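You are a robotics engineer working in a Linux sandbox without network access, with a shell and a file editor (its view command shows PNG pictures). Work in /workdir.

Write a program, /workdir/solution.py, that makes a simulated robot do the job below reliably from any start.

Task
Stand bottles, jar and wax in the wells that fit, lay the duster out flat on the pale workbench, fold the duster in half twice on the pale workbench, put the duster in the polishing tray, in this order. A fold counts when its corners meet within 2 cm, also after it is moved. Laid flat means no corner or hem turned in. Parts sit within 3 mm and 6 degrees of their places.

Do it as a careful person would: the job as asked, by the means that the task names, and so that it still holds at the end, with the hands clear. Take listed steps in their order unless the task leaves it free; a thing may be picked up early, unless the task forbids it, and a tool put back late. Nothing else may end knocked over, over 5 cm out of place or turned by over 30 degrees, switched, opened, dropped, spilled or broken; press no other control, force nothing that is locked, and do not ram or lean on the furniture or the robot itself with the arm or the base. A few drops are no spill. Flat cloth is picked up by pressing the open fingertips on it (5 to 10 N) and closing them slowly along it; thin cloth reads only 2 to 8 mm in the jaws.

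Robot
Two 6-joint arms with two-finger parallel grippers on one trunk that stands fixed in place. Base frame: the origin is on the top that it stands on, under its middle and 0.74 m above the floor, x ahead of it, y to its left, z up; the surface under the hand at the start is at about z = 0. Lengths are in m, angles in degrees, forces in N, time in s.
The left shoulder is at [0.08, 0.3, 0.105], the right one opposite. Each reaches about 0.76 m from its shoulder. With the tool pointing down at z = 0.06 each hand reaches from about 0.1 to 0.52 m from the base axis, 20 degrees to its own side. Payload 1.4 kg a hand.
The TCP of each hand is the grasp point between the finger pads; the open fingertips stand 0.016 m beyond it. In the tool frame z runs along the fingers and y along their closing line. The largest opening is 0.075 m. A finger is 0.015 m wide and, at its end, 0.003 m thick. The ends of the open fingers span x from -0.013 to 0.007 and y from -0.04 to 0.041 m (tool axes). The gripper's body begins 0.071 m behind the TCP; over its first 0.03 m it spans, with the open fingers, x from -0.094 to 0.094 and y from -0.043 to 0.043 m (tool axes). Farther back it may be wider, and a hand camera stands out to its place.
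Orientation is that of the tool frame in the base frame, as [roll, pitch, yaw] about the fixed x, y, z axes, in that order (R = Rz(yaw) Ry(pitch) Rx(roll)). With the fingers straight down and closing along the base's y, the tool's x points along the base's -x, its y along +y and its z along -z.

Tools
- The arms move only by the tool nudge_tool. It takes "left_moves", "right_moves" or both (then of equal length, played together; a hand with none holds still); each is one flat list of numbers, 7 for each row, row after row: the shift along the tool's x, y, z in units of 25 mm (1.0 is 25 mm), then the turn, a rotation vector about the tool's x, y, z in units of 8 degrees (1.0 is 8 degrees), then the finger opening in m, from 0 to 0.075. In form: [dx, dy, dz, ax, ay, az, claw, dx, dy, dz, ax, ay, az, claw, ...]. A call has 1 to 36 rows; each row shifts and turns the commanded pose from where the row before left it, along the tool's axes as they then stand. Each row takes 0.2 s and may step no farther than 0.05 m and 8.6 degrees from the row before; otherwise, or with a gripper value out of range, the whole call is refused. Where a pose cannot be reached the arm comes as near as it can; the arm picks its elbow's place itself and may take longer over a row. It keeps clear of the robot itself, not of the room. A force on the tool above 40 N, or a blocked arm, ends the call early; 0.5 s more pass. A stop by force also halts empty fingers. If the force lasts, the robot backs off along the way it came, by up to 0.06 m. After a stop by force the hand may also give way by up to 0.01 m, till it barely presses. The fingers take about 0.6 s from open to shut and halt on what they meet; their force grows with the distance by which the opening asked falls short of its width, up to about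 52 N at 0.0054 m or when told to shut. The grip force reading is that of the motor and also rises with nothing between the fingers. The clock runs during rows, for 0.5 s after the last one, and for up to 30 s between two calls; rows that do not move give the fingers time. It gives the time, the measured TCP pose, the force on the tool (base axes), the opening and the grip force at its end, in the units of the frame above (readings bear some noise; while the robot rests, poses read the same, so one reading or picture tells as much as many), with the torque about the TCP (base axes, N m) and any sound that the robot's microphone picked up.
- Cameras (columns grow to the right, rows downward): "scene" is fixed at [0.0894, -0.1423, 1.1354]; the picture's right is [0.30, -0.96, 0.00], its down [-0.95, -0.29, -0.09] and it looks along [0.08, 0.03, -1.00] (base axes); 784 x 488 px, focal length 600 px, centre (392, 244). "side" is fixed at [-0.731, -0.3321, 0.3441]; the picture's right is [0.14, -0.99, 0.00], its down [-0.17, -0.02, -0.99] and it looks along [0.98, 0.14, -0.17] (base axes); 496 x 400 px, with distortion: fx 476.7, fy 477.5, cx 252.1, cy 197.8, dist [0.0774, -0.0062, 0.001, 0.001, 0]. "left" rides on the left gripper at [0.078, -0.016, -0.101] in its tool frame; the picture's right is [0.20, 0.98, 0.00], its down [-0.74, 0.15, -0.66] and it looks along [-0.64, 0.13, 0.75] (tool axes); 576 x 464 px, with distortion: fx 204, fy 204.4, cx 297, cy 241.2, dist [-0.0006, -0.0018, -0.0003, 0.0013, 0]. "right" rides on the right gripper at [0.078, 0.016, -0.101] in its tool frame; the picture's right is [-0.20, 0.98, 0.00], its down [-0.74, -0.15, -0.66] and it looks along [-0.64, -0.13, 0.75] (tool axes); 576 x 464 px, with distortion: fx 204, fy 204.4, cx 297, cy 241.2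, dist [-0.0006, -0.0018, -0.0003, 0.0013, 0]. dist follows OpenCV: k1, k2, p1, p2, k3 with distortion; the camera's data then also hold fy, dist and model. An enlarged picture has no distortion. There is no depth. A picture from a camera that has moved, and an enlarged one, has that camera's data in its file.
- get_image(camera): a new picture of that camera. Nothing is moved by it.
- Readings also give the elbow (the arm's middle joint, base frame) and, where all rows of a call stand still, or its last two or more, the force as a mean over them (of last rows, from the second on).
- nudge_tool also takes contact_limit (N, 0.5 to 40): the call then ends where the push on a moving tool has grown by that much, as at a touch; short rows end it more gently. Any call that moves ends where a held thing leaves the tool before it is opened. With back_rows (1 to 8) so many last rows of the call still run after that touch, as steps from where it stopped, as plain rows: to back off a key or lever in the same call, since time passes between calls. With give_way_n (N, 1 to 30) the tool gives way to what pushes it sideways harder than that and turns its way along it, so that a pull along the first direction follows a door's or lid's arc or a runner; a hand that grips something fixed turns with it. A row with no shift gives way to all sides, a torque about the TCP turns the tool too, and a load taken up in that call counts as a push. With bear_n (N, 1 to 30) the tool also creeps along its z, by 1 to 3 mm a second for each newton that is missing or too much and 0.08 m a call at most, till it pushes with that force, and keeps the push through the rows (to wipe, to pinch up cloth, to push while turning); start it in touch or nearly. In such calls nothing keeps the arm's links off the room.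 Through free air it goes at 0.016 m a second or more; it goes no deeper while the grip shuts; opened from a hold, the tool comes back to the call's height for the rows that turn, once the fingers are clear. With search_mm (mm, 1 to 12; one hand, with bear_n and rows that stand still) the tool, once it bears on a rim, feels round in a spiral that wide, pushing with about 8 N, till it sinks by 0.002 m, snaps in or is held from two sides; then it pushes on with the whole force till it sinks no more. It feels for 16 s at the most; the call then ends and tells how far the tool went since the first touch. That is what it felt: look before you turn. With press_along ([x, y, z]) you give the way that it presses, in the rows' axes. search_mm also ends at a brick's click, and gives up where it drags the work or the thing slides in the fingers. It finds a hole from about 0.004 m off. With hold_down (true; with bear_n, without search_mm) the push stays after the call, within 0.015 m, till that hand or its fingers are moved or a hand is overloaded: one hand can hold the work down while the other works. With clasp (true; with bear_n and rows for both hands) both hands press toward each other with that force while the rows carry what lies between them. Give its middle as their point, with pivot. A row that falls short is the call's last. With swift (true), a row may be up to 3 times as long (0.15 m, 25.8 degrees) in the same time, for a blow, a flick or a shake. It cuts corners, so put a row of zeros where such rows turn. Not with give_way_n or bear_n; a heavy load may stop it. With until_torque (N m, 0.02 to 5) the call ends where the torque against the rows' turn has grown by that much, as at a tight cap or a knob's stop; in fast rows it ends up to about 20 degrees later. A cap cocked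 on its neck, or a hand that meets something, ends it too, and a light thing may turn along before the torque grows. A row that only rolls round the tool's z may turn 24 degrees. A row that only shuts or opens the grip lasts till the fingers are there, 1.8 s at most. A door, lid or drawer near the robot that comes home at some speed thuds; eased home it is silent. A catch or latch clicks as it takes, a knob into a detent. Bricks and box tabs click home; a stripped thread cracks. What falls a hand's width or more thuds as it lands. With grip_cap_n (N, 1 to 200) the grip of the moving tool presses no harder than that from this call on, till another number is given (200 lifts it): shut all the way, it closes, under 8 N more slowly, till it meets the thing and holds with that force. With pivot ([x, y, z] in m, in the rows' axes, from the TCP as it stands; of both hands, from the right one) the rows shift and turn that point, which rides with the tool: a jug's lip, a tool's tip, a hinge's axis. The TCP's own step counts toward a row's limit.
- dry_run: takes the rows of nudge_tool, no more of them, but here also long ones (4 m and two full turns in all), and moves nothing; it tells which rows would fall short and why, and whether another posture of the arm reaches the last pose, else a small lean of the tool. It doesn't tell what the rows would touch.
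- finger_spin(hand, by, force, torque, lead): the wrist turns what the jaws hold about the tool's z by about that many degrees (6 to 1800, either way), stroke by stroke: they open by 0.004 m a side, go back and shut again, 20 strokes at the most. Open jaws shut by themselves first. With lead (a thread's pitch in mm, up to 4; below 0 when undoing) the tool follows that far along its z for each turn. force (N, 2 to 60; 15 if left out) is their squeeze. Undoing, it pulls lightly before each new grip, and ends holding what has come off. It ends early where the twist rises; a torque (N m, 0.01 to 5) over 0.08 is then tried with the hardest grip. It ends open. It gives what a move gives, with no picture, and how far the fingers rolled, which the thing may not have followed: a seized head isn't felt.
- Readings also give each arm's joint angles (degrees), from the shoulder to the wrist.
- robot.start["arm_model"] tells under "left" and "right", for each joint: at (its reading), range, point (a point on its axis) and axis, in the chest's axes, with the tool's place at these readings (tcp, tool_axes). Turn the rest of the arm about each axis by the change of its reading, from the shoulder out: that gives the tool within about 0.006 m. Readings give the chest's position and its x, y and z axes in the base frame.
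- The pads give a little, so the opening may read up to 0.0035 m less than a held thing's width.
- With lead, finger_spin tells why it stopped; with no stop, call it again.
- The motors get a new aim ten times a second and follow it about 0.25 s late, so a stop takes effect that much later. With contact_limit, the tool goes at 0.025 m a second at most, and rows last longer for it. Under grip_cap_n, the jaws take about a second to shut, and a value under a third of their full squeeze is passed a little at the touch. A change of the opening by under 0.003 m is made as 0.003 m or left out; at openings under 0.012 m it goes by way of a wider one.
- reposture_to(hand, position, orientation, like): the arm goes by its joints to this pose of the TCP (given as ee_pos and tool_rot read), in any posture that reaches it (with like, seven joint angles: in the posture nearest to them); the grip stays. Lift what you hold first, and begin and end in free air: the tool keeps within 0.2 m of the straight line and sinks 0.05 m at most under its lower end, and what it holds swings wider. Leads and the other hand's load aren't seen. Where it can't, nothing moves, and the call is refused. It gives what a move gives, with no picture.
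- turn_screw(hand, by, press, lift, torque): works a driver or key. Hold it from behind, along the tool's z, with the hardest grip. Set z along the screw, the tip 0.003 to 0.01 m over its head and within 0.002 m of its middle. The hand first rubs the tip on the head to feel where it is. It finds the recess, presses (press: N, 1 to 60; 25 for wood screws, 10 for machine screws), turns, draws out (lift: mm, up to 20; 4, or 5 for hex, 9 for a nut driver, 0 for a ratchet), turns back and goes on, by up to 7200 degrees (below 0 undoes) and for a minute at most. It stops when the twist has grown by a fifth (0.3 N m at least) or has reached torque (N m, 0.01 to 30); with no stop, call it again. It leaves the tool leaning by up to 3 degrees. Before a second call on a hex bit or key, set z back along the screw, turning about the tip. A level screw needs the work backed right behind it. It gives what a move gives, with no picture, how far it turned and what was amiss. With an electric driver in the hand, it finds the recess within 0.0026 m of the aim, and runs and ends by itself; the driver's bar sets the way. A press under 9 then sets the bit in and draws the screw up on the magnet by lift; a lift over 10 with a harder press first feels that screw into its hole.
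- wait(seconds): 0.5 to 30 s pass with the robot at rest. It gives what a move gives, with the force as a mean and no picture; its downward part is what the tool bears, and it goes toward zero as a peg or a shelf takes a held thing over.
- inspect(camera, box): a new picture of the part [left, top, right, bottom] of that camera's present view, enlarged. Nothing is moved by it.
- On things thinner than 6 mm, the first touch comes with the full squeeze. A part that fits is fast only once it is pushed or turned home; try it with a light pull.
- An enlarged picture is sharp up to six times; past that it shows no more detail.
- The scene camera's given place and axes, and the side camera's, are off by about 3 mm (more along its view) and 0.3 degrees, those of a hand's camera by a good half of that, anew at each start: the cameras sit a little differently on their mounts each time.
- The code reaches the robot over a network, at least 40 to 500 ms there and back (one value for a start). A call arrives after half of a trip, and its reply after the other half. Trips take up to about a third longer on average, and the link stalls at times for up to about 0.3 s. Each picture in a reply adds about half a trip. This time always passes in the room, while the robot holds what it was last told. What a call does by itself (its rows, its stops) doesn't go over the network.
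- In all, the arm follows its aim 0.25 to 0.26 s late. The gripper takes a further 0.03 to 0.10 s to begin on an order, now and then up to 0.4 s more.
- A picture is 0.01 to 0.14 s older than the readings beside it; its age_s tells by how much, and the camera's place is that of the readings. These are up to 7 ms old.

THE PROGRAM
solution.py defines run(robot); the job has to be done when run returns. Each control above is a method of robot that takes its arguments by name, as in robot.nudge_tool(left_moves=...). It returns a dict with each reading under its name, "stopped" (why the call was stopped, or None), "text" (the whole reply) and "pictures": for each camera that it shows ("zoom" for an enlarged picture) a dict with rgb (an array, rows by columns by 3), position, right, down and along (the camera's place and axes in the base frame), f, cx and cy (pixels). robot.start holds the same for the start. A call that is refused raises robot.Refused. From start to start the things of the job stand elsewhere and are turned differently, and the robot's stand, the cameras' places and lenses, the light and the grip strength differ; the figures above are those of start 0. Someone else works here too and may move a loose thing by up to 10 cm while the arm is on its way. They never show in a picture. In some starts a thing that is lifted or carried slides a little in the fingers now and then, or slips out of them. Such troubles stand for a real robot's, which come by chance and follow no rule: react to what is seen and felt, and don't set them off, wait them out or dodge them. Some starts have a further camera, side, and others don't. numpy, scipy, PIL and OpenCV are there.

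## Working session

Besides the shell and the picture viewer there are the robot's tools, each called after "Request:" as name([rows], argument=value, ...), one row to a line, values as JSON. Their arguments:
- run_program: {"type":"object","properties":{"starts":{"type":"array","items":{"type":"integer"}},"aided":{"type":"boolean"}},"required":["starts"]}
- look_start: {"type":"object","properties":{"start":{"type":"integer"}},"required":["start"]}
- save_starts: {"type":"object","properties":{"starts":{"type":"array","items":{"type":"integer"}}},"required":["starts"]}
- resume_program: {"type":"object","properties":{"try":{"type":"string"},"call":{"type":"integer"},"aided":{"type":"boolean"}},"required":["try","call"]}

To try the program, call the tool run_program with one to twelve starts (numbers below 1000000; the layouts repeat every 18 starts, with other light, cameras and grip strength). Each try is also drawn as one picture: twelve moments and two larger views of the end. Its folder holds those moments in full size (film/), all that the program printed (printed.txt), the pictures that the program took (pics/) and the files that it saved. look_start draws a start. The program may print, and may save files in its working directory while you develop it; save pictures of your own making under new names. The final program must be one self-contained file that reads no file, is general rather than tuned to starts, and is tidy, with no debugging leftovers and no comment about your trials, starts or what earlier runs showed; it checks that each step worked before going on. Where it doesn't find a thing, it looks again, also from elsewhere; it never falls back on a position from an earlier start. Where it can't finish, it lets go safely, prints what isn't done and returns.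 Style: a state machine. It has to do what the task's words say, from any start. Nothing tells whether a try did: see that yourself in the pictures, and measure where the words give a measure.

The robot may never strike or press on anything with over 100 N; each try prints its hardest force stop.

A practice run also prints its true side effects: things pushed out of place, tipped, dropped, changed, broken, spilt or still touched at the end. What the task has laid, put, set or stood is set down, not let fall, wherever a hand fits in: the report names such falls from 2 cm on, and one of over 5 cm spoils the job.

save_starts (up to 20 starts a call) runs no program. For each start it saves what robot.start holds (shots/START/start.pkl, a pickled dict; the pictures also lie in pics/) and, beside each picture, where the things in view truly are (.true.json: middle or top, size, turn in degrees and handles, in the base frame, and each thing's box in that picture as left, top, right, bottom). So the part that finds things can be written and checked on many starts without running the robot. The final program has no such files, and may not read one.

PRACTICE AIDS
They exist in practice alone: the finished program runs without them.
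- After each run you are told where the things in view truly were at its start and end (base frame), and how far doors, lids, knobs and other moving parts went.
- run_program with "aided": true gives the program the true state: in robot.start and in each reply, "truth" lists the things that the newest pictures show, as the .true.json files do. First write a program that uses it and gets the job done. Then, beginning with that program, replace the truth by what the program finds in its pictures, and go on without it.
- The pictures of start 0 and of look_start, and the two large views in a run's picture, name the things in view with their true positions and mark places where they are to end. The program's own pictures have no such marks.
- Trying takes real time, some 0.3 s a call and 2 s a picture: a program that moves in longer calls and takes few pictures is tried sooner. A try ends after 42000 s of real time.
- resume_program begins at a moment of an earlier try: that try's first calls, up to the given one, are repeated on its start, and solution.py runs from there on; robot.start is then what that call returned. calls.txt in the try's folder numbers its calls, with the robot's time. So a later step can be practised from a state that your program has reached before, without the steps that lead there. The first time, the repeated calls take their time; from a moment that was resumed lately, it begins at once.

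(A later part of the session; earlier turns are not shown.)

```bash
cd /workdir && cat parts/85_fold.py
```

```text
# ------------------------------------------- folding the duster and putting it away

HALF, HEM_DEPTH, HEM_STEP, TWO_LAYERS = SIDE / 2, 0.032, 0.002, 0.0015
STRIP_X, STRIP_END, FOLD_EDGE_Y = 0.215, (0.345, 0.07), 0.05
SCOOP_TILT, BITE_TILT, SCOOP_WIDTH, SCOOP_DEPTH, HEM_INSET = 69, 60, 0.04, 0.021, 0.013
RIDGE_DEPTH, RIDGE_LEAN, SCOOP_INSET, JAMMED = 0.067, 44, 0.006, 0.005
FOLD_DEPTH, FOUR_LAYERS, WIPING = 0.026, 0.002, 0.019
ROLLING, STEADY, DRAWING, FREE, FIXED = (3, 4, 14), (2, 6, 4), (2, 6, 10), (10, 10, 10), (0.01, 0.01, 0.01)


def is_flat(outline):
    return outline.share > 0.92 and Sheet(outline).fits(SIDE, SIDE, 0.012, 0.012, 0.009)


def is_strip(outline, rumpled=0.0):
    return Sheet(outline).fits(SIDE, HALF, 0.012 + rumpled, 0.007 + rumpled / 4, 0.009 + rumpled / 2)


def is_packet(outline):
    return Sheet(outline).fits(HALF, HALF, 0.022, 0.012, 0.016)


class End:
    """The side of the folded duster that lies toward the tray: its corners, and the ways along it and into the cloth."""

    def __init__(self, outline, side, corners=None):
        corners = Sheet(outline).corners if corners is None else np.array(corners)
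        self.inner, self.outer = sorted(corners[np.argsort(side * corners[:, 1])[:2]], key=lambda corner: corner[0])
        self.outline, self.along = outline, unit(self.outer - self.inner)
        self.yaw = heading(self.along)
        self.inward = side * toward(self.yaw + 90)

    def wall(self):
        """Points of the upright plane through the end, near the outer corner: by their inset, then by their height."""
        feet = self.outer - np.arange(-0.012, 0.1, 0.0005)[:, None] * self.along
        return np.dstack(np.broadcast_arrays(feet[:, :1], feet[:, 1:], np.arange(-0.028, 0.04, 0.0005)))

    def tunnel(self, cam):
        """What a hand picture shows of a tunnel near the outer corner: the place of its mouth, that corner, and its height."""
        wall = self.wall()
        heights, yellow = wall[0, :, 2], tints(sample(cam["rgb"], project(cam, wall)), 1.0)[2]
        wood, weave = np.median(yellow[:10]), np.median(yellow[-80:, -30:])
        cloth = ndimage.binary_opening(yellow - np.minimum.accumulate(yellow, 1) > (weave - wood) / 4, np.ones((3, 1)))
        span = np.flatnonzero(cloth[:, heights < 0.03].any(1) & (yellow > (weave + wood) / 2).any(1))
        if len(span) < 100:
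            return self.outer, self.outer, 0.0
        edge = ndimage.uniform_filter1d(ndimage.median_filter(heights[cloth[span].argmax(1)], 7), 11)
        sides = np.array([np.minimum.accumulate(edge), np.minimum.accumulate(edge[::-1])[::-1]])
        clear = edge - sides.max(0)
        k = int(np.median(np.flatnonzero(clear >= 0.6 * clear.max())))
        level, places = sides[:, k].min(), wall[span[[k, 0]], 0, :2]
        return *(places + (level - 0.001) * (places - cam["position"][:2]) / (cam["position"][2] - level)), clear.max()

    def floor(self, tip):
        """Points of the bench below a raised corner and before it: by their inset, then by their way back."""
        insets, back = np.meshgrid(np.arange(0, 0.05, 0.0005), np.arange(0.008, 0.06, 0.0005), indexing="ij")
        return vec(tip[:2], 0.002) - insets[..., None] * vec(self.along, 0) - back[..., None] * vec(self.inward, 0)

    def layer_left(self, cam, tip):
        """Whether a hand picture shows cloth on the bench below the raised corner."""
        yellow = tints(sample(cam["rgb"], project(cam, self.floor(tip))), 1.0)[2]
        return (yellow[:32, :20] > np.percentile(yellow[:, -20:], 85) + 0.08).mean() > 0.3


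class Wish:
    """Where a hand's fingertips are to be, and the tool axes liked there.

    Give tells how readily the hand turns away from these: about the vertical, the closing line and the tool's x.
    """

    def __init__(self, arm, place, R, width=0.0, give=ROLLING):
        self.arm, self.place, self.R, self.width, self.give = arm, place, R, width, np.array(give, float)

    def pitched(self, angle):
        """The turns that swing the fingertips outward by about that angle."""
        turn = self.R.T @ vec(toward(self.arm.bearing(self.place) - 90), 0) * angle
        return vec(0, turn[1], turn[0]) / self.give * (self.give > 1)

    def pose(self, turns):
        a, b, c = turns * self.give
        R = rot_z(a) @ self.R @ rot_y(b) @ rot_x(c)
        return self.place - R @ FINGERTIP, R


def grant(room, stations):
    """For each station's wishes, the nearest poses that the arms can take side by side."""
    def lacks(wishes, turns):
        parts, balls = [], []
        for wish, own in zip(wishes, turns.reshape(-1, 3)):
            q = wish.arm.joints_for(*wish.pose(own))
            gap = room.clearance(wish.arm, q, wish.width, touching=True, others=False)
            parts += [6 - np.minimum(q - JOINT_LOW, JOINT_HIGH - q), 7 - 1000 * gap]
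            balls.append(wish.arm.spheres(q, wish.width))
        return np.maximum(vec(*parts, 32 - 1000 * ball_gap(*balls) if len(balls) == 2 else 0), 0)

    def best(wishes, firsts):
        fits = [least_squares(lambda x: vec(x - 5, 3 * lacks(wishes, x - 5)), first + 5, max_nfev=60, xtol=1e-4, ftol=1e-3)
                for first in firsts]
        return min(fits, key=lambda fit: fit.cost).x - 5

    course, turns, random = [], None, np.random.default_rng(0)
    for wishes in stations:
        if turns is not None:
            turns = best(wishes, [turns])
        if turns is None or lacks(wishes, turns).max() > 1:
            turns = best(wishes, [vec(*(wish.pitched(angle) for wish in wishes)) + random.normal(0, 1, 3 * len(wishes))
                                  for angle in range(0, 81, 8)])
        if lacks(wishes, turns).max() > 3:
            raise Setback(f"the hands cannot get to {np.round(wishes[0].place, 2)}")
        course.append([wish.pose(own) for wish, own in zip(wishes, turns.reshape(-1, 3))])
    return course


class Folder:
    """Folds the duster by lifting it along the line of the fold and laying it down, and draws it into the tray."""

    def __init__(self, hands):
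        self.hands, self.room, self.rig = hands, hands.room, hands.rig
        self.side = self.room.open_side
        self.near, self.far = self.rig.arms[::self.side]
        self.ridges = itertools.cycle(((0.014, 0.053), (0.016, 0.05), (0.012, 0.051)))

    def fold_sheet(self, outline):
        """The first fold: it leaves a strip that lies across the robot's front with its open edge away."""
        hands, arms = self.hands, self.rig.arms
        right, left = Sheet(outline).ends(vec(0, 1))
        along = unit(left - right)
        spots = outline.on_check_line(left - 0.015 * along, -along), outline.on_check_line(right + 0.015 * along, along)
        turn, span = heading(spots[0] - spots[1]) - 90, dist(*spots) + 0.004
        pinches = hands.together(*(hands.pinches(arm, spot, turn - 90 * arm.side, PINCH) for arm, spot in zip(arms, spots)))
        if pinches is None:
            raise Setback("the middles of the duster's sides are out of reach")
        hands.take(pinches)
        hands.carry(arms, [bar(np.mean(spots, 0), 0.19, span, (-90, 90), turn)], 0.02)
        stations = (0.29, 0.19), (0.3, 0.16), (0.12, 0.07), (0.05, 0.025), (0, 0.008)
        hands.carry(arms, [bar(vec(STRIP_X + x, 0.025 * self.side), z, span, (-90, 90)) for x, z in stations])
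        hands.let_go(arms, 0.02)

    def come_over(self, pinch):
        """Bring a hand over its spot, from the side if the other already holds the cloth and has to tilt away."""
        arm, other = pinch.arm, self.rig.other(pinch.arm)
        approach, neighbour = [(0, 0.065)], []
        if other.holding:
            place = vec(other.tip()[:2], 0.02)
            aside = grant(self.room, [[Wish(other, place, other.aimed()[1]),
                                       Wish(arm, vec(pinch.spot, 0.012), pinch.R, pinch.width, FIXED)]])[0][0]
            other.follow([aside], step=0.015)
            other.settle(*aside)
            approach, neighbour = [(0, 0.05), (0.03, 0.07), (0.08, 0.09)], [Wish(other, place, aside[1], give=FIXED)]
        wishes = [Wish(arm, vec(pinch.spot + [0, arm.side * y], z), pinch.R, pinch.width, FREE) for y, z in approach]
        first, *rest = [poses[0] for poses in grant(self.room, [[wish, *neighbour] for wish in wishes])[::-1]]
        self.room.travel(arm, arm.joints_for(*first), pinch.width)
        if rest and arm.follow(rest, step=0.015):
            raise Setback(f"the {arm.name} hand met something on its way")

    def hem_pinch(self, arm, end, place):
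        """The upright pinch that has one finger on the bench and one on the cloth, and gathers the edge toward that."""
        width = HEM_DEPTH + 0.009
        spot = end.outline.edge_from(place, end.inward) + (HEM_DEPTH - width / 2) * end.inward
        for lean in sorted(range(-12, 13, 3), key=abs):
            pinch = Pinch(arm, spot, end.yaw, lean, width, end.inward * width / 2, HEM_STEP)
            if slack(arm.joints_for(*pinch.pose(0.022))) > 3:
                return pinch
        raise Setback(f"the {arm.name} hand cannot stand upright on the duster")

    def grip_hem(self, pinch):
        arm = pinch.arm
        if arm.follow([pinch.pose(0.02)], step=0.015):
            raise Setback("the fingers met something on their way down")
        arm.settle(*pinch.pose(0.02))
        arm.follow([pinch.pose(0.009)], step=0.008)
        self.hands.stroke([pinch], closing(pinch.width, pace=0.0031, dwell=2), 8)
        self.hands.clamp([pinch], 0.014)
        if arm.reading("width") > JAMMED:
            self.hands.undo([pinch])
            raise Setback("the hem rolled up in the fingers")

    def raise_ridge(self, end):
        """Stroke the open edge inward so that both layers stand up in a ridge, and hold that, leaning away from the end."""
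        inset, width = next(self.ridges)
        spot = end.outline.edge_from(end.outer + RIDGE_DEPTH * end.inward, -end.along) - (inset + OPEN / 2) * end.along
        pinches = [Pinch(self.near, spot, end.yaw - 90 * self.side, lean, OPEN, -OPEN / 2 * end.along) for lean in np.linspace(0, RIDGE_LEAN, 9)]
        self.hands.come_down(pinches[:1])
        self.hands.stroke(pinches[:1], closing(OPEN, width, 0.0033, 2), 8)
        self.pin([(pinch, width) for pinch in pinches])
        return pinches[-1]

    def pin(self, steps):
        """Keep bearing on the cloth while a hand goes through these pinches and openings, and afterwards."""
        (pinches, widths), arm = zip(*steps, *steps[-1:] * 2), steps[0][0].arm
        (p, R), rock = arm.aimed(), 0.004 * np.sin(np.radians([pinch.lean for pinch in pinches]))
        heights = (p + R @ FINGERTIP)[2] + rock - rock[0]
        path = [arm.joints_for(*pinch.pose(z, 1 - width / OPEN)) for pinch, z, width in zip(pinches, heights, widths)]
        arm.play(path, widths, bear_n=6, press_along=downward(pinches), hold_down=True)
        arm.holding = True

    def smooth_ridge(self, pinch):
        self.pin([(pinch, width) for width in np.linspace(pinch.arm.width, OPEN, 8)])

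    def unpin(self, pinch):
        pinch.arm.follow([pinch.pose(z) for z in (0.03, 0.08)], step=0.015)
        pinch.arm.holding = False

    def spatula(self, end, place, depth, z, width=SCOOP_WIDTH, tilt=SCOOP_TILT):
        """The tilted pose whose lower fingertip lies at a height, so deep in the cloth from a place on its end."""
        R = upright(end.yaw) @ rot_x(-tilt * self.side)
        return vec(place + depth * end.inward, z) + np.sign(R[2, 1]) * R[:, 1] * width / 2 - R @ FINGERTIP, R

    def face(self, end, place):
        self.room.travel(self.far, self.far.joints_for(*self.spatula(end, place, -0.035, 0.03, tilt=BITE_TILT)), SCOOP_WIDTH)

    def stoop(self, end, place):
        """Bring the tilted hand's lower fingertip down to the bench, just short of the cloth."""
        low = self.spatula(end, place, -0.014, 0.0035)
        self.far.follow([self.spatula(end, place, -0.02, 0.014, tilt=BITE_TILT), low], step=0.012)
        self.far.settle(*low)

    def scoop(self, end):
        """Slip a finger under a ridge, smooth that again, slide the finger out to the open corner, and take both layers there."""
        arm, ridge = self.far, self.raise_ridge(end)
        self.face(end, end.outer + 0.01 * end.along)
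        mouth, corner, height = end.tunnel(hand_close_up(self.rig, arm, end.wall().reshape(-1, 3)))
        if height < 0.007:
            self.smooth_ridge(ridge)
            self.unpin(ridge)
            raise Setback("the corner's two layers did not stand up")
        self.stoop(end, mouth)
        arm.follow([self.spatula(end, mouth, 0.012, 0.0035)], step=0.006)
        self.smooth_ridge(ridge)
        place = corner + ((end.outer - corner) @ end.along - SCOOP_INSET - 0.006) * end.along
        arm.follow([self.spatula(end, place, SCOOP_DEPTH, 0.005)], step=0.004)
        self.mark("in")
        self.bite(end, place, SCOOP_DEPTH, 0.006, ridge)
        tip = arm.tip()
        if arm.reading("width") <= TWO_LAYERS or end.layer_left(hand_close_up(self.rig, arm, end.floor(tip).reshape(-1, 3)), tip):
            self.put_back(end, place, SCOOP_DEPTH)
            raise Setback("the fingers did not get both layers")

    def bite(self, end, place, depth, z, pin):
        """Close the tilted hand on its lower finger, take the pinning hand away, and lift a little."""
        arm, widths = self.far, vec(np.arange(SCOOP_WIDTH - 0.005, 0.0125, -0.005), 0, 0, 0)
        tilts = np.interp(widths, (0.01, SCOOP_WIDTH), (BITE_TILT, SCOOP_TILT))
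        arm.play([arm.joints_for(*self.spatula(end, place, depth, z + 0.17 * (SCOOP_WIDTH - width), width, tilt))
                  for width, tilt in zip(widths, tilts)], widths)
        arm.hold(rows=2, grip_cap_n=40)
        self.unpin(pin)
        arm.follow([self.spatula(end, place, depth, 0.03, 0, BITE_TILT)], step=0.01, grip_cap_n=200)
        arm.holding = True
        self.mark("shut")

    def put_back(self, end, place, depth):
        """Lay down what the tilted hand holds, and draw its finger out."""
        arm = self.far
        arm.follow([self.spatula(end, place, depth, 0.008, 0, BITE_TILT)], step=0.01)
        arm.follow([self.spatula(end, place, depth, 0.005, 0.02, BITE_TILT)] * 3, width=0.02)
        arm.follow([self.spatula(end, place, *at, 0.02, BITE_TILT) for at in ((-0.02, 0.005), (-0.03, 0.05))], step=0.01)
        arm.holding = False

    def mark(self, tag):
        pass

    def release(self, arms, course):
        """Open the fingers a little while moving on, so that they wipe the held edge flat."""
        paths = lines(arms, course, 0.006, 7.5)
        self.rig.play(arms, paths, np.minimum(0.013 + 0.01 * np.arange(len(paths[0])), WIPING))
        for arm in arms:
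            arm.holding = False

    def holding_end(self, grips, stations):
        """The poses of both hands for stations of the held end of the strip.

        A grip is how far from the open corner a hand holds the cloth, along the end and into the strip. A station
        is the place of that corner, the end's heading, the slope down which the cloth runs, the opening, and the hands' rolls.
        """
        def wish(arm, corner, yaw, slope, width, rolls):
            inset, depth = grips[arm]
            run = vec(np.cos(np.radians(slope)) * self.side * toward(yaw + 90), -np.sin(np.radians(slope)))
            return Wish(arm, corner - vec(inset * toward(yaw), 0) + depth * run, upright(yaw) @ rot_x(self.side * rolls[arm is self.far]),
                        width, STEADY if arm is self.far else ROLLING)

        return grant(self.room, [[wish(arm, *station) for arm in self.rig.arms] for station in stations])

    def lying_corner(self, expected, inward, views):
        """A corner of the strip that opens toward a heading, the heading of the strip's end there, and the outline that shows it.

        A view is an arm, for its hand camera, or None for the scene camera.
        """
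        low, high = expected - [0.1, 0.13], expected + [0.08, 0.13]
        for arm in views:
            cam = hand_picture(self.rig, arm) if arm else self.rig.close_up("scene", self.rig.scene, patch(low, high))
            outline = outline_in(self.room, cam, low, high)
            for tip in outline.tips() if outline else ():
                if dist(tip.place, expected) < 0.05 and abs(wrap(tip.inward - inward)) < 25:
                    flanks = [outline.rim[(tip.index + way * np.arange(5, 55)) % len(outline.rim)] for way in (1, -1)]
                    edge = min(flanks, key=lambda flank: flank[:, 0].std())
                    return tip.place, wrap(heading(np.linalg.svd(edge - edge.mean(0))[2][1]), 180), outline
        return expected, 0.0, None

    def take_end(self, end):
        """Take the strip's end by both corners; gives that end as it then lies, and where on it the hands hold."""
        self.scoop(end)
        self.come_over(self.hem_pinch(self.near, end, end.inner + HEM_INSET * end.along))
        inner, _, outline = self.lying_corner(end.inner, end.yaw + 45 * self.side, (self.near, None))
        if outline is None:
            raise Setback("the strip's closed corner is not to be seen")
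        depth = SCOOP_DEPTH + 0.002
        end = End(outline, self.side, [inner, self.far.tip()[:2] + SCOOP_INSET * end.along - depth * end.inward])
        hem = self.hem_pinch(self.near, end, inner + HEM_INSET * end.along)
        self.grip_hem(hem)
        return end, {self.far: (SCOOP_INSET, depth), self.near: ((end.outer - hem.end) @ end.along + 0.003, HEM_DEPTH)}

    def fold_strip(self, outline):
        """The second fold: draw one end of the strip up toward the tray, and lay it back on the other end."""
        hands, arms, side = self.hands, self.rig.arms, self.side
        end, grips = self.take_end(End(outline, side))
        (x, y), top = end.outer, -0.19 * side
        lift = self.holding_end(grips, [(vec(x, y + (top - y) * share, z), end.yaw * (1 - share), slope, 0, rolls) for share, z, slope, rolls in (
            (0.02, 0.04, 15, (0, -55)), (0.2, 0.08, 30, (10, -45)), (0.5, 0.13, 40, (20, -35)), (0.8, 0.165, 50, (30, -20)), (1, 0.18, 55, (40, -10)))])
        hands.run(arms, lines(arms, lift + lift[-1:] * 2, 0.015, 7.5))
        self.mark("raised")
        corner, yaw, _ = self.lying_corner(vec(x, top + 0.26 * side), -135 * side, (None, self.far))
        ahead = side * toward(yaw + 90)
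        lay = [(0.004 - z, z, 90, 0) for z in (0.176, 0.135, 0.095, 0.058)] + [(-0.008, 0.027, 150, 0), (0, 0.012, 180, 0)]
        leave = [(run, z, 180, WIPING) for run, z in ((0.011, 0.012), (0.045, 0.01), (0.06, 0.055))]
        course = self.holding_end(grips, [(vec(corner + run * ahead, z), yaw, slope, width, (45, 0)) for run, z, slope, width in lay + leave])
        hands.run(arms, lines(arms, course[:-3], 0.011, 7.5))
        self.release(arms, course[-3:])

    def align(self, outline, anchor, goal, yaw, lead):
        """Slide the folded duster under one hand until it lies square with a point of it at a goal; tells whether it had to.

        The hand presses up to a lead ahead of the middle, so that it draws the cloth more than it pushes it.
        """
        skew = End(outline, self.side).yaw
        if abs(goal - anchor).max() < 0.015 and abs(skew) < 6:
            return False
        spot = outline.middle + [0, np.clip(0.4 * (goal - anchor)[1], -lead, lead)]
        way = goal + rot_z(-skew)[:2, :2] @ (spot - anchor) - spot
        pinch = next(self.hands.pinches(self.near, spot, yaw + skew, OPEN, way, -skew), None)
        if pinch is None:
            raise Setback("the folded duster is out of reach")
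        self.hands.push([pinch])
        return True

    def align_strip(self, outline):
        return self.align(outline, End(outline, self.side).outer, vec(STRIP_END) * [1, self.side], -90 * self.side, 0.07)

    def align_packet(self, outline):
        """Bring the packet's fold beside the tray's free floor."""
        goal = vec(self.room.tray.to_base(vec(FREE_FLOOR, 0))[0], FOLD_EDGE_Y * self.side)
        return self.align(outline, Sheet(outline).ends(vec(0, self.side))[0], goal, 0, 0.0)

    def take_fold(self, fold, middle):
        """Hold the packet down with one hand, and saw a finger of the other in under the middle of its fold."""
        arm, pin = self.far, Pinch(self.near, middle + 0.075 * fold.inward, fold.yaw - 90 * self.side, RIDGE_LEAN, OPEN)
        self.hands.come_down([pin])
        self.pin([(pin, OPEN)] * 6)
        self.face(fold, middle + 0.035 * fold.along)
        self.stoop(fold, middle + 0.035 * fold.along)
        sawing = [(0.035, -0.014)] * 4 + [(0.035, -0.006), (-0.03, 0.009), (0.025, 0.022), (0, FOLD_DEPTH + 0.004), (0, FOLD_DEPTH)]
        arm.follow([self.spatula(fold, middle + aside * fold.along, depth, 0.002) for aside, depth in sawing], step=0.008,
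                   bear_n=3, press_along=(arm.aimed()[1].T @ -UP).tolist())
        self.mark("in")
        self.bite(fold, middle, FOLD_DEPTH, 0.004, pin)
        if arm.reading("width") <= FOUR_LAYERS:
            self.put_back(fold, middle, FOLD_DEPTH)
            raise Setback("the fingers did not get all four layers")

    def draw_into_tray(self, outline):
        """Take the packet by its fold, draw it over the rim, and lay it on the tray's floor."""
        arm, side, fold = self.far, self.side, End(outline, self.side)
        middle = outline.edge_from((fold.inner + fold.outer) / 2, fold.inward)
        x, y = self.room.tray.to_base(vec(FREE_FLOOR, 0))[:2] * [1, side]
        draw = [(0.2, 0.065, -45), (0.12, 0.075, -35), (0.03, 0.07, -15), (-0.025, 0.05, 0), (-0.048, 0.03, 5), (-0.056, 0.02, 5)]
        leave = [(-0.058, 0.045, 5), (-0.06, 0.09, 5)]
        course = grant(self.room, [[Wish(arm, vec(middle, 0.045), upright(fold.yaw) @ rot_x(-55 * side), 0, DRAWING)]] + [
            [Wish(arm, vec(x, (y + run) * side, z), upright(0) @ rot_x(roll * side), 0.035, DRAWING)] for run, z, roll in draw + leave])
        self.take_fold(fold, middle)
        self.hands.run([arm], lines([arm], course[:-2], 0.015, 7.5))
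        self.mark("drawn")
        arm.hold(0.035, 3)
        arm.holding = False
        self.rig.follow([arm], course[-2:], step=0.015)
```

```bash
cd /workdir && cat parts/70_hands.py parts/90_job.py
```

```text
# ---------------------------------------------------------- handling the duster

HOVER, ELBOW_EASY = 0.05, 38


class Pinch:
    """A way to pinch cloth: where the open fingertips come down, and the hand's drift in closing.

    With a step, the finger toward which the hand drifts stands that much higher than the other. With a twist, the
    hand turns about the vertical as it drifts.
    """

    def __init__(self, arm, spot, yaw, lean, width, drift=(0, 0), step=0.0, twist=0.0):
        self.arm, self.spot, self.yaw, self.lean, self.width = arm, spot, yaw, lean, width
        self.R, self.drift, self.step, self.twist = attitude(yaw, lean), vec(drift, 0), step, twist
        self.end = spot + self.drift[:2]

    def pose(self, height=0.0, closed=0.0):
        """The tool's pose with the fingertips at a height and closed by a share of the way."""
        roll = np.degrees(self.step / max(self.width * (1 - closed), 0.02))
        R = rot_z(closed * self.twist) @ rot(roll * np.cross(unit(self.drift), UP)) @ self.R
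        return vec(self.spot, height) + closed * self.drift - R @ FINGERTIP, R

    def postures(self):
        """Joint angles and openings: hovering, set down, and shut."""
        return [(self.arm.joints_for(*self.pose(z, closed)), self.width * (1 - closed)) for z, closed in ((HOVER, 0), (0, 0), (0, 1))]

    def balls(self):
        return [self.arm.spheres(q, width) for q, width in self.postures]


def closing(width, end=0.0, pace=0.004, dwell=1):
    """Openings, row by row, for pressing, then closing slowly; the last bit is one step, as the gripper needs."""
    return [width] * 10 + list(np.arange(width, max(end, 0.013) - 0.0005, -pace).repeat(dwell)) + [end] * (1 if end else 4)


def downward(pinches):
    """The way down in the axes of the hands that make these pinches."""
    return unit(sum(pinch.R.T @ -UP for pinch in pinches)).tolist()


class Hands:
    """Pinching, carrying and laying cloth with one arm or both."""

    def __init__(self, room):
        self.room, self.rig = room, room.rig

    def holders(self):
        return [arm for arm in self.rig.arms if arm.holding]

    def pinches(self, arm, spot, yaw, width, drift=(0, 0), twist=0.0):
        """The pinches on a spot that an arm can make, by their lean about the closing line, upright first."""
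        if self.room.tray.in_the_way(spot + np.outer([-0.5, 0, 0.5], width * toward(yaw + 90))):
            return
        for lean in sorted(range(-45, 46, 5), key=abs):
            pinch = Pinch(arm, spot, yaw, lean, width, drift, twist=twist)
            if all(slack(q) > 3 for q, _ in pinch.postures) and all(
                    self.room.clearance(arm, q, w, touching=True, others=False) > 0.004 for q, w in pinch.postures):
                yield pinch

    @staticmethod
    def apart(both):
        return all(ball_gap(a, b) > 0.028 for a, b in itertools.product(*(pinch.balls for pinch in both)))

    def together(self, left, right):
        """Of the pinches open to the two hands, the most upright two that keep the arms apart, or None."""
        return next(filter(self.apart, sorted(itertools.product(left, right), key=lambda both: sum(p.lean ** 2 for p in both))), None)

    def come_down(self, pinches):
        """Bring the open fingertips to just above the cloth."""
        rig, arms = self.rig, [pinch.arm for pinch in pinches]
        for pinch in pinches:
            self.room.make_way(pinch.arm, [q for q, _ in pinch.postures])
        for pinch in pinches:
            self.room.travel(pinch.arm, pinch.postures[0][0], pinch.width)
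        rig.settle(arms, [pinch.pose(HOVER) for pinch in pinches], 0.004)
        if rig.follow(arms, [[pinch.pose(0.025) for pinch in pinches]], step=0.015):
            raise Setback("the fingers met something on their way down")
        rig.settle(arms, [pinch.pose(0.025) for pinch in pinches])
        rig.follow(arms, [[pinch.pose(0.007) for pinch in pinches]], step=0.008, contact_limit=15)

    def take(self, pinches):
        """Press the open fingertips on the cloth and close them slowly."""
        self.come_down(pinches)
        self.stroke(pinches, closing(pinches[0].width), 7)
        self.clamp(pinches, 0.008)

    def clamp(self, pinches, lift):
        """Squeeze with the full force, lift a little, and check that there is cloth between the fingers."""
        rig, arms = self.rig, [pinch.arm for pinch in pinches]
        rig.hold(arms, rows=2, grip_cap_n=40)
        rig.rise(arms, lift, grip_cap_n=200)
        for arm, pinch in zip(arms, pinches):
            arm.attitude, arm.holding = (pinch.yaw, pinch.lean), arm.reading("width") > 0.001
        if not all(arm.holding for arm in arms):
            self.undo(pinches)
            rig.rise(arms, 0.04)
            raise Setback("a pinch took no cloth")

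    def press(self, pinches, shares, widths, force):
        """Bear on the bench while the hands go through shares of their drift, with these openings."""
        arms = [pinch.arm for pinch in pinches]
        heights = [(p + R @ FINGERTIP)[2] for p, R in (arm.aimed() for arm in arms)]
        paths = [[pinch.arm.joints_for(*pinch.pose(z, share)) for share in shares] for pinch, z in zip(pinches, heights)]
        return self.rig.play(arms, paths, widths, bear_n=force, press_along=downward(pinches))

    def stroke(self, pinches, widths, force):
        """Bear on the bench while the opening runs through the widths and the hands drift along."""
        widths = np.array(widths)
        for _ in range(4):
            if not self.press(pinches, 1 - widths / pinches[0].width, widths, force):
                break
            widths = widths[abs(widths - np.mean([pinch.arm.reading("width") for pinch in pinches])).argmin():]

    def undo(self, pinches):
        """Undo pinches on the bench: the opening fingers spread the gathered cloth again."""
        width = pinches[0].width
        self.rig.follow([pinch.arm for pinch in pinches], [[pinch.pose(0.006, 1) for pinch in pinches]], step=0.008)
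        self.stroke(pinches, [0.0] * 8 + list(np.arange(0.013, width, 0.004)) + [width] * 2, 5)
        for pinch in pinches:
            pinch.arm.holding = False

    def push(self, pinches):
        """Slide lying cloth under the open fingertips, as far as the pinches drift."""
        self.come_down(pinches)
        steps = np.linspace(0, 1, 3 + int(max(np.linalg.norm(pinches[0].drift) / 0.008, abs(pinches[0].twist) / 2)))
        self.press(pinches, vec([0] * 9, steps, 1, 1), None, 5)
        self.rig.rise([pinch.arm for pinch in pinches], 0.04)

    def let_go(self, arms, width=0.03):
        self.rig.hold(arms, width, 2)
        for arm in arms:
            arm.holding = False
        self.rig.rise(arms, 0.04)

    def pose(self, arm, tip, roll, lean, liked=0):
        """The pose with the fingertips at a place whose outward pitch is nearest to the liked one."""
        for pitch in sorted(range(-30, 100, 2), key=lambda pitch: abs(pitch - liked)):
            R = rot_z(arm.bearing(tip)) @ rot_y(-pitch) @ attitude(roll, lean)
            q = arm.joints_for(tip - R @ FINGERTIP, R)
            if slack(q) > 4 and q[2] > ELBOW_EASY and self.room.clearance(arm, q, 0.0, touching=True, others=False) > 0.004:
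                return tip - R @ FINGERTIP, R
        raise Setback(f"the {arm.name} hand cannot get to {np.round(tip, 2)}")

    def course(self, arms, stations):
        """The arms' poses, a short way apart, through stations that give (x, y, z, yaw, lean) for each fingertip."""
        stops = np.array([[vec(at[:3], wrap(at[3] - arm.bearing(at)), at[4]) for arm, at in zip(arms, station)]
                          for station in stations])
        poses = []
        for last, move in zip(stops, np.diff(stops, axis=0)):
            count = int(1 + max(np.linalg.norm(move[:, :3], axis=1).max() / 0.05, abs(move[:, 3]).max() / 15))
            for k in range(1, count + 1):
                poses.append(self.poses(arms, last + move * k / count))
        return poses

    def poses(self, arms, stop):
        """Poses for (x, y, z, roll, lean) of each hand; two hands pitch as far as it takes to keep them apart."""
        for pitch in range(0, 61, 6):
            poses = [self.pose(arm, at[:3], np.clip(at[3], -105, 105), at[4], pitch) for arm, at in zip(arms, stop)]
            if len(arms) == 1 or self.gap([arm.joints_for(*pose) for arm, pose in zip(arms, poses)]) > 0.025:
                return poses
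        raise Setback("the arms would meet")

    def gap(self, joints, width=0.0):
        return ball_gap(*(arm.spheres(q, width) for arm, q in zip(self.rig.arms, joints)))

    def carry(self, arms, stations, step=0.03):
        paths = lines(arms, self.course(arms, [[vec(arm.tip(), arm.attitude) for arm in arms], *stations]), step, 6)
        if len(arms) == 1:
            self.room.make_way(arms[0], paths[0][::3])
        self.run(arms, paths)
        for arm, at in zip(arms, stations[-1]):
            arm.attitude = at[3:]

    def run(self, arms, paths, **options):
        stopped = self.rig.play(arms, paths, **options)
        for arm in arms:
            arm.holding = arm.holding and arm.reading("width") > 0.001
        if stopped or not all(arm.holding for arm in arms):
            raise Setback(stopped or "the duster slipped out of the fingers")

    def shake(self, arms, times):
        """Jerk the hanging cloth up and down so that its tangles drop out."""
        poses = [arm.aimed() for arm in arms]
        drops = (0.06, 0.0) * times + (0.0,) * 4
        self.run(arms, [[arm.joints_for(p - drop * UP, R) for drop in drops] for arm, (p, R) in zip(arms, poses)], swift=True)


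# ------------------------------------------------------------ the state machine

class Job:
    """The states of the job; each does one step, checks what it finds, and names the state that follows."""

    def __init__(self, robot):
        self.rig, self.tray = Rig(robot), Tray(make_containers())
        self.room = Room(self.rig, self.tray)
        self.hands = Hands(self.room)
        self.spreader = self.folder = self.home = None

    def look(self, aside=0.0):
        ys = sorted((y + aside) * self.room.open_side for y in (-0.17, 0.37))
        return see_duster(self.room, (0.1, ys[0]), (min(self.room.front, 0.56), ys[1]))

    def survey(self):
        rig, room, tray = self.rig, self.room, self.tray
        scene = rig.picture("scene")
        room.survey(scene)
        if tray.find(scene) < 0.3:
            room.clear_view(patch((0.1, -0.25), (0.55, 0.25)))
            raise Setback("the tray is not to be seen")
        tray.find_containers(scene)
        find_containers(room)
        self.home = vec(tray.middle, tray.yaw)
        return "calibrate"

    def calibrate(self):
        for arm in self.rig.arms:
            if not arm.calibrated:
                find_tray(self.room)
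                calibrate(self.room, arm)
        return "stand_containers"

    def stand_containers(self):
        find_containers(self.room)
        if all(map(self.tray.seated, self.tray.containers)):
            return "park_tray"
        errand = next_errand(self.room)
        if errand:
            errand.run()
        else:
            slide_tray(self.room, vec(0.28, 0, self.tray.yaw + 20 * (dist(self.tray.middle, (0.28, 0)) < 0.02)))
        return "stand_containers"

    def park_tray(self):
        room, tray = self.room, self.tray
        if not room.open_side:
            room.open_side = 1 if search_duster(room).middle[1] > 0 else -1
            self.spreader, self.folder = Spreader(self.hands), Folder(self.hands)
        find_tray(room)
        slide_tray(room, vec(0.28, -0.295 * room.open_side, tray.yaw + wrap(90 - tray.yaw, 180)))
        return "fetch_duster"

    def fetch_duster(self):
        rim = search_duster(self.room).rim
        if abs(rim[:, 1].mean() - self.spreader.centre_y) > 0.17:
            self.spreader.toss(see_duster(self.room, rim.min(0) - 0.02, rim.max(0) + 0.02, level=0.015))
        return "spread_duster"

    def spread_duster(self):
        outline = self.look()
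        if abs(outline.rim[:, 1].mean() - self.spreader.centre_y) > 0.22:
            return "fetch_duster"
        if is_flat(outline):
            return "fold_once"
        self.spreader.step(outline)
        return "spread_duster"

    def fold_once(self):
        outline = self.look()
        if not is_flat(outline):
            return "spread_duster"
        self.folder.fold_sheet(outline)
        return "check_strip"

    def check_strip(self):
        outline = self.look()
        if not is_strip(outline):
            return "spread_duster"
        self.folder.align_strip(outline)
        return "fold_again"

    def fold_again(self):
        outline = self.look(0.06)
        if not is_strip(outline, 0.012):
            return "spread_duster"
        if self.folder.align_strip(outline):
            return "fold_again"
        self.folder.fold_strip(outline)
        return "stow_duster"

    def stow_duster(self):
        outline = self.look()
        if self.tray.gap(outline.middle[None]).min() == 0:
            return "return_tray"
        if not is_packet(outline):
            return "spread_duster"
        if self.folder.align_packet(outline):
            return "stow_duster"
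        self.folder.draw_into_tray(outline)
        return "return_tray"

    def return_tray(self):
        room, tray = self.room, self.tray
        find_containers(room)
        outline = see_duster(room, tray.outline().min(0)[:2], tray.outline().max(0)[:2], level=FLOOR + 0.004)
        tray.cloth = tray.to_local(np.column_stack([outline.rim, 0 * outline.rim[:, 0]]))[:, :2]
        if not is_packet(outline) or (abs(tray.cloth) > TRAY_INNER + 0.002).any():
            return "park_tray"
        if dist(tray.middle, self.home[:2]) > 0.02 or abs(wrap(tray.yaw - self.home[2])) > 6:
            slide_tray(room, self.home, 0.015)
            return "return_tray"
        return "done" if all(map(tray.seated, tray.containers)) else "stand_containers"

    def let_go(self):
        """Bring what the hands hold down to the bench, open them, and raise them."""
        rig, held = self.rig, self.hands.holders()
        if held and max(arm.tip()[2] for arm in held) > 0.05:
            middle = np.mean([arm.tip()[:2] for arm in held], 0)
            way = np.clip(middle, (0.2, -0.1), (0.33, 0.1)) - middle
            with contextlib.suppress(Setback):
                self.hands.carry(held, [[vec(arm.tip()[:2] + way, 0.04, *arm.attitude) for arm in held]])
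            with contextlib.suppress(Setback):
                rig.rise(held, 0.04 - min(arm.tip()[2] for arm in held), contact_limit=15)
        low = [arm for arm in rig.arms if arm in held or arm.tip()[2] < 0.04]
        if low:
            with contextlib.suppress(Setback):
                self.hands.let_go(low)


# For each state: how often it may be entered, and what is not done if the job ends there.
STATES = {"survey": (3, "nothing is done"),
          "calibrate": (4, "nothing is done"),
          "stand_containers": (16, "the containers are not all in their wells"),
          "park_tray": (8, "the duster is not laid flat, folded or put away"),
          "fetch_duster": (12, "the duster is not laid flat, folded or put away"),
          "spread_duster": (40, "the duster is not laid flat, folded or put away"),
          "fold_once": (8, "the duster is not folded or put away"),
          "check_strip": (12, "the duster is not folded twice or put away"),
          "fold_again": (20, "the duster is not folded twice or put away"),
          "stow_duster": (16, "the duster is not in the tray"),
          "return_tray": (10, "the tray is not back in its place")}


def run(robot):
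    job, state, entered = Job(robot), "survey", dict.fromkeys(STATES, 0)
    while state != "done":
        entered[state] += 1
        if entered[state] > STATES[state][0]:
            print("Not finished:", STATES[state][1])
            return
        try:
            state = getattr(job, state)()
        except (Setback, robot.Refused) as trouble:
            print(f"{state}: {trouble}")
            job.let_go()
```

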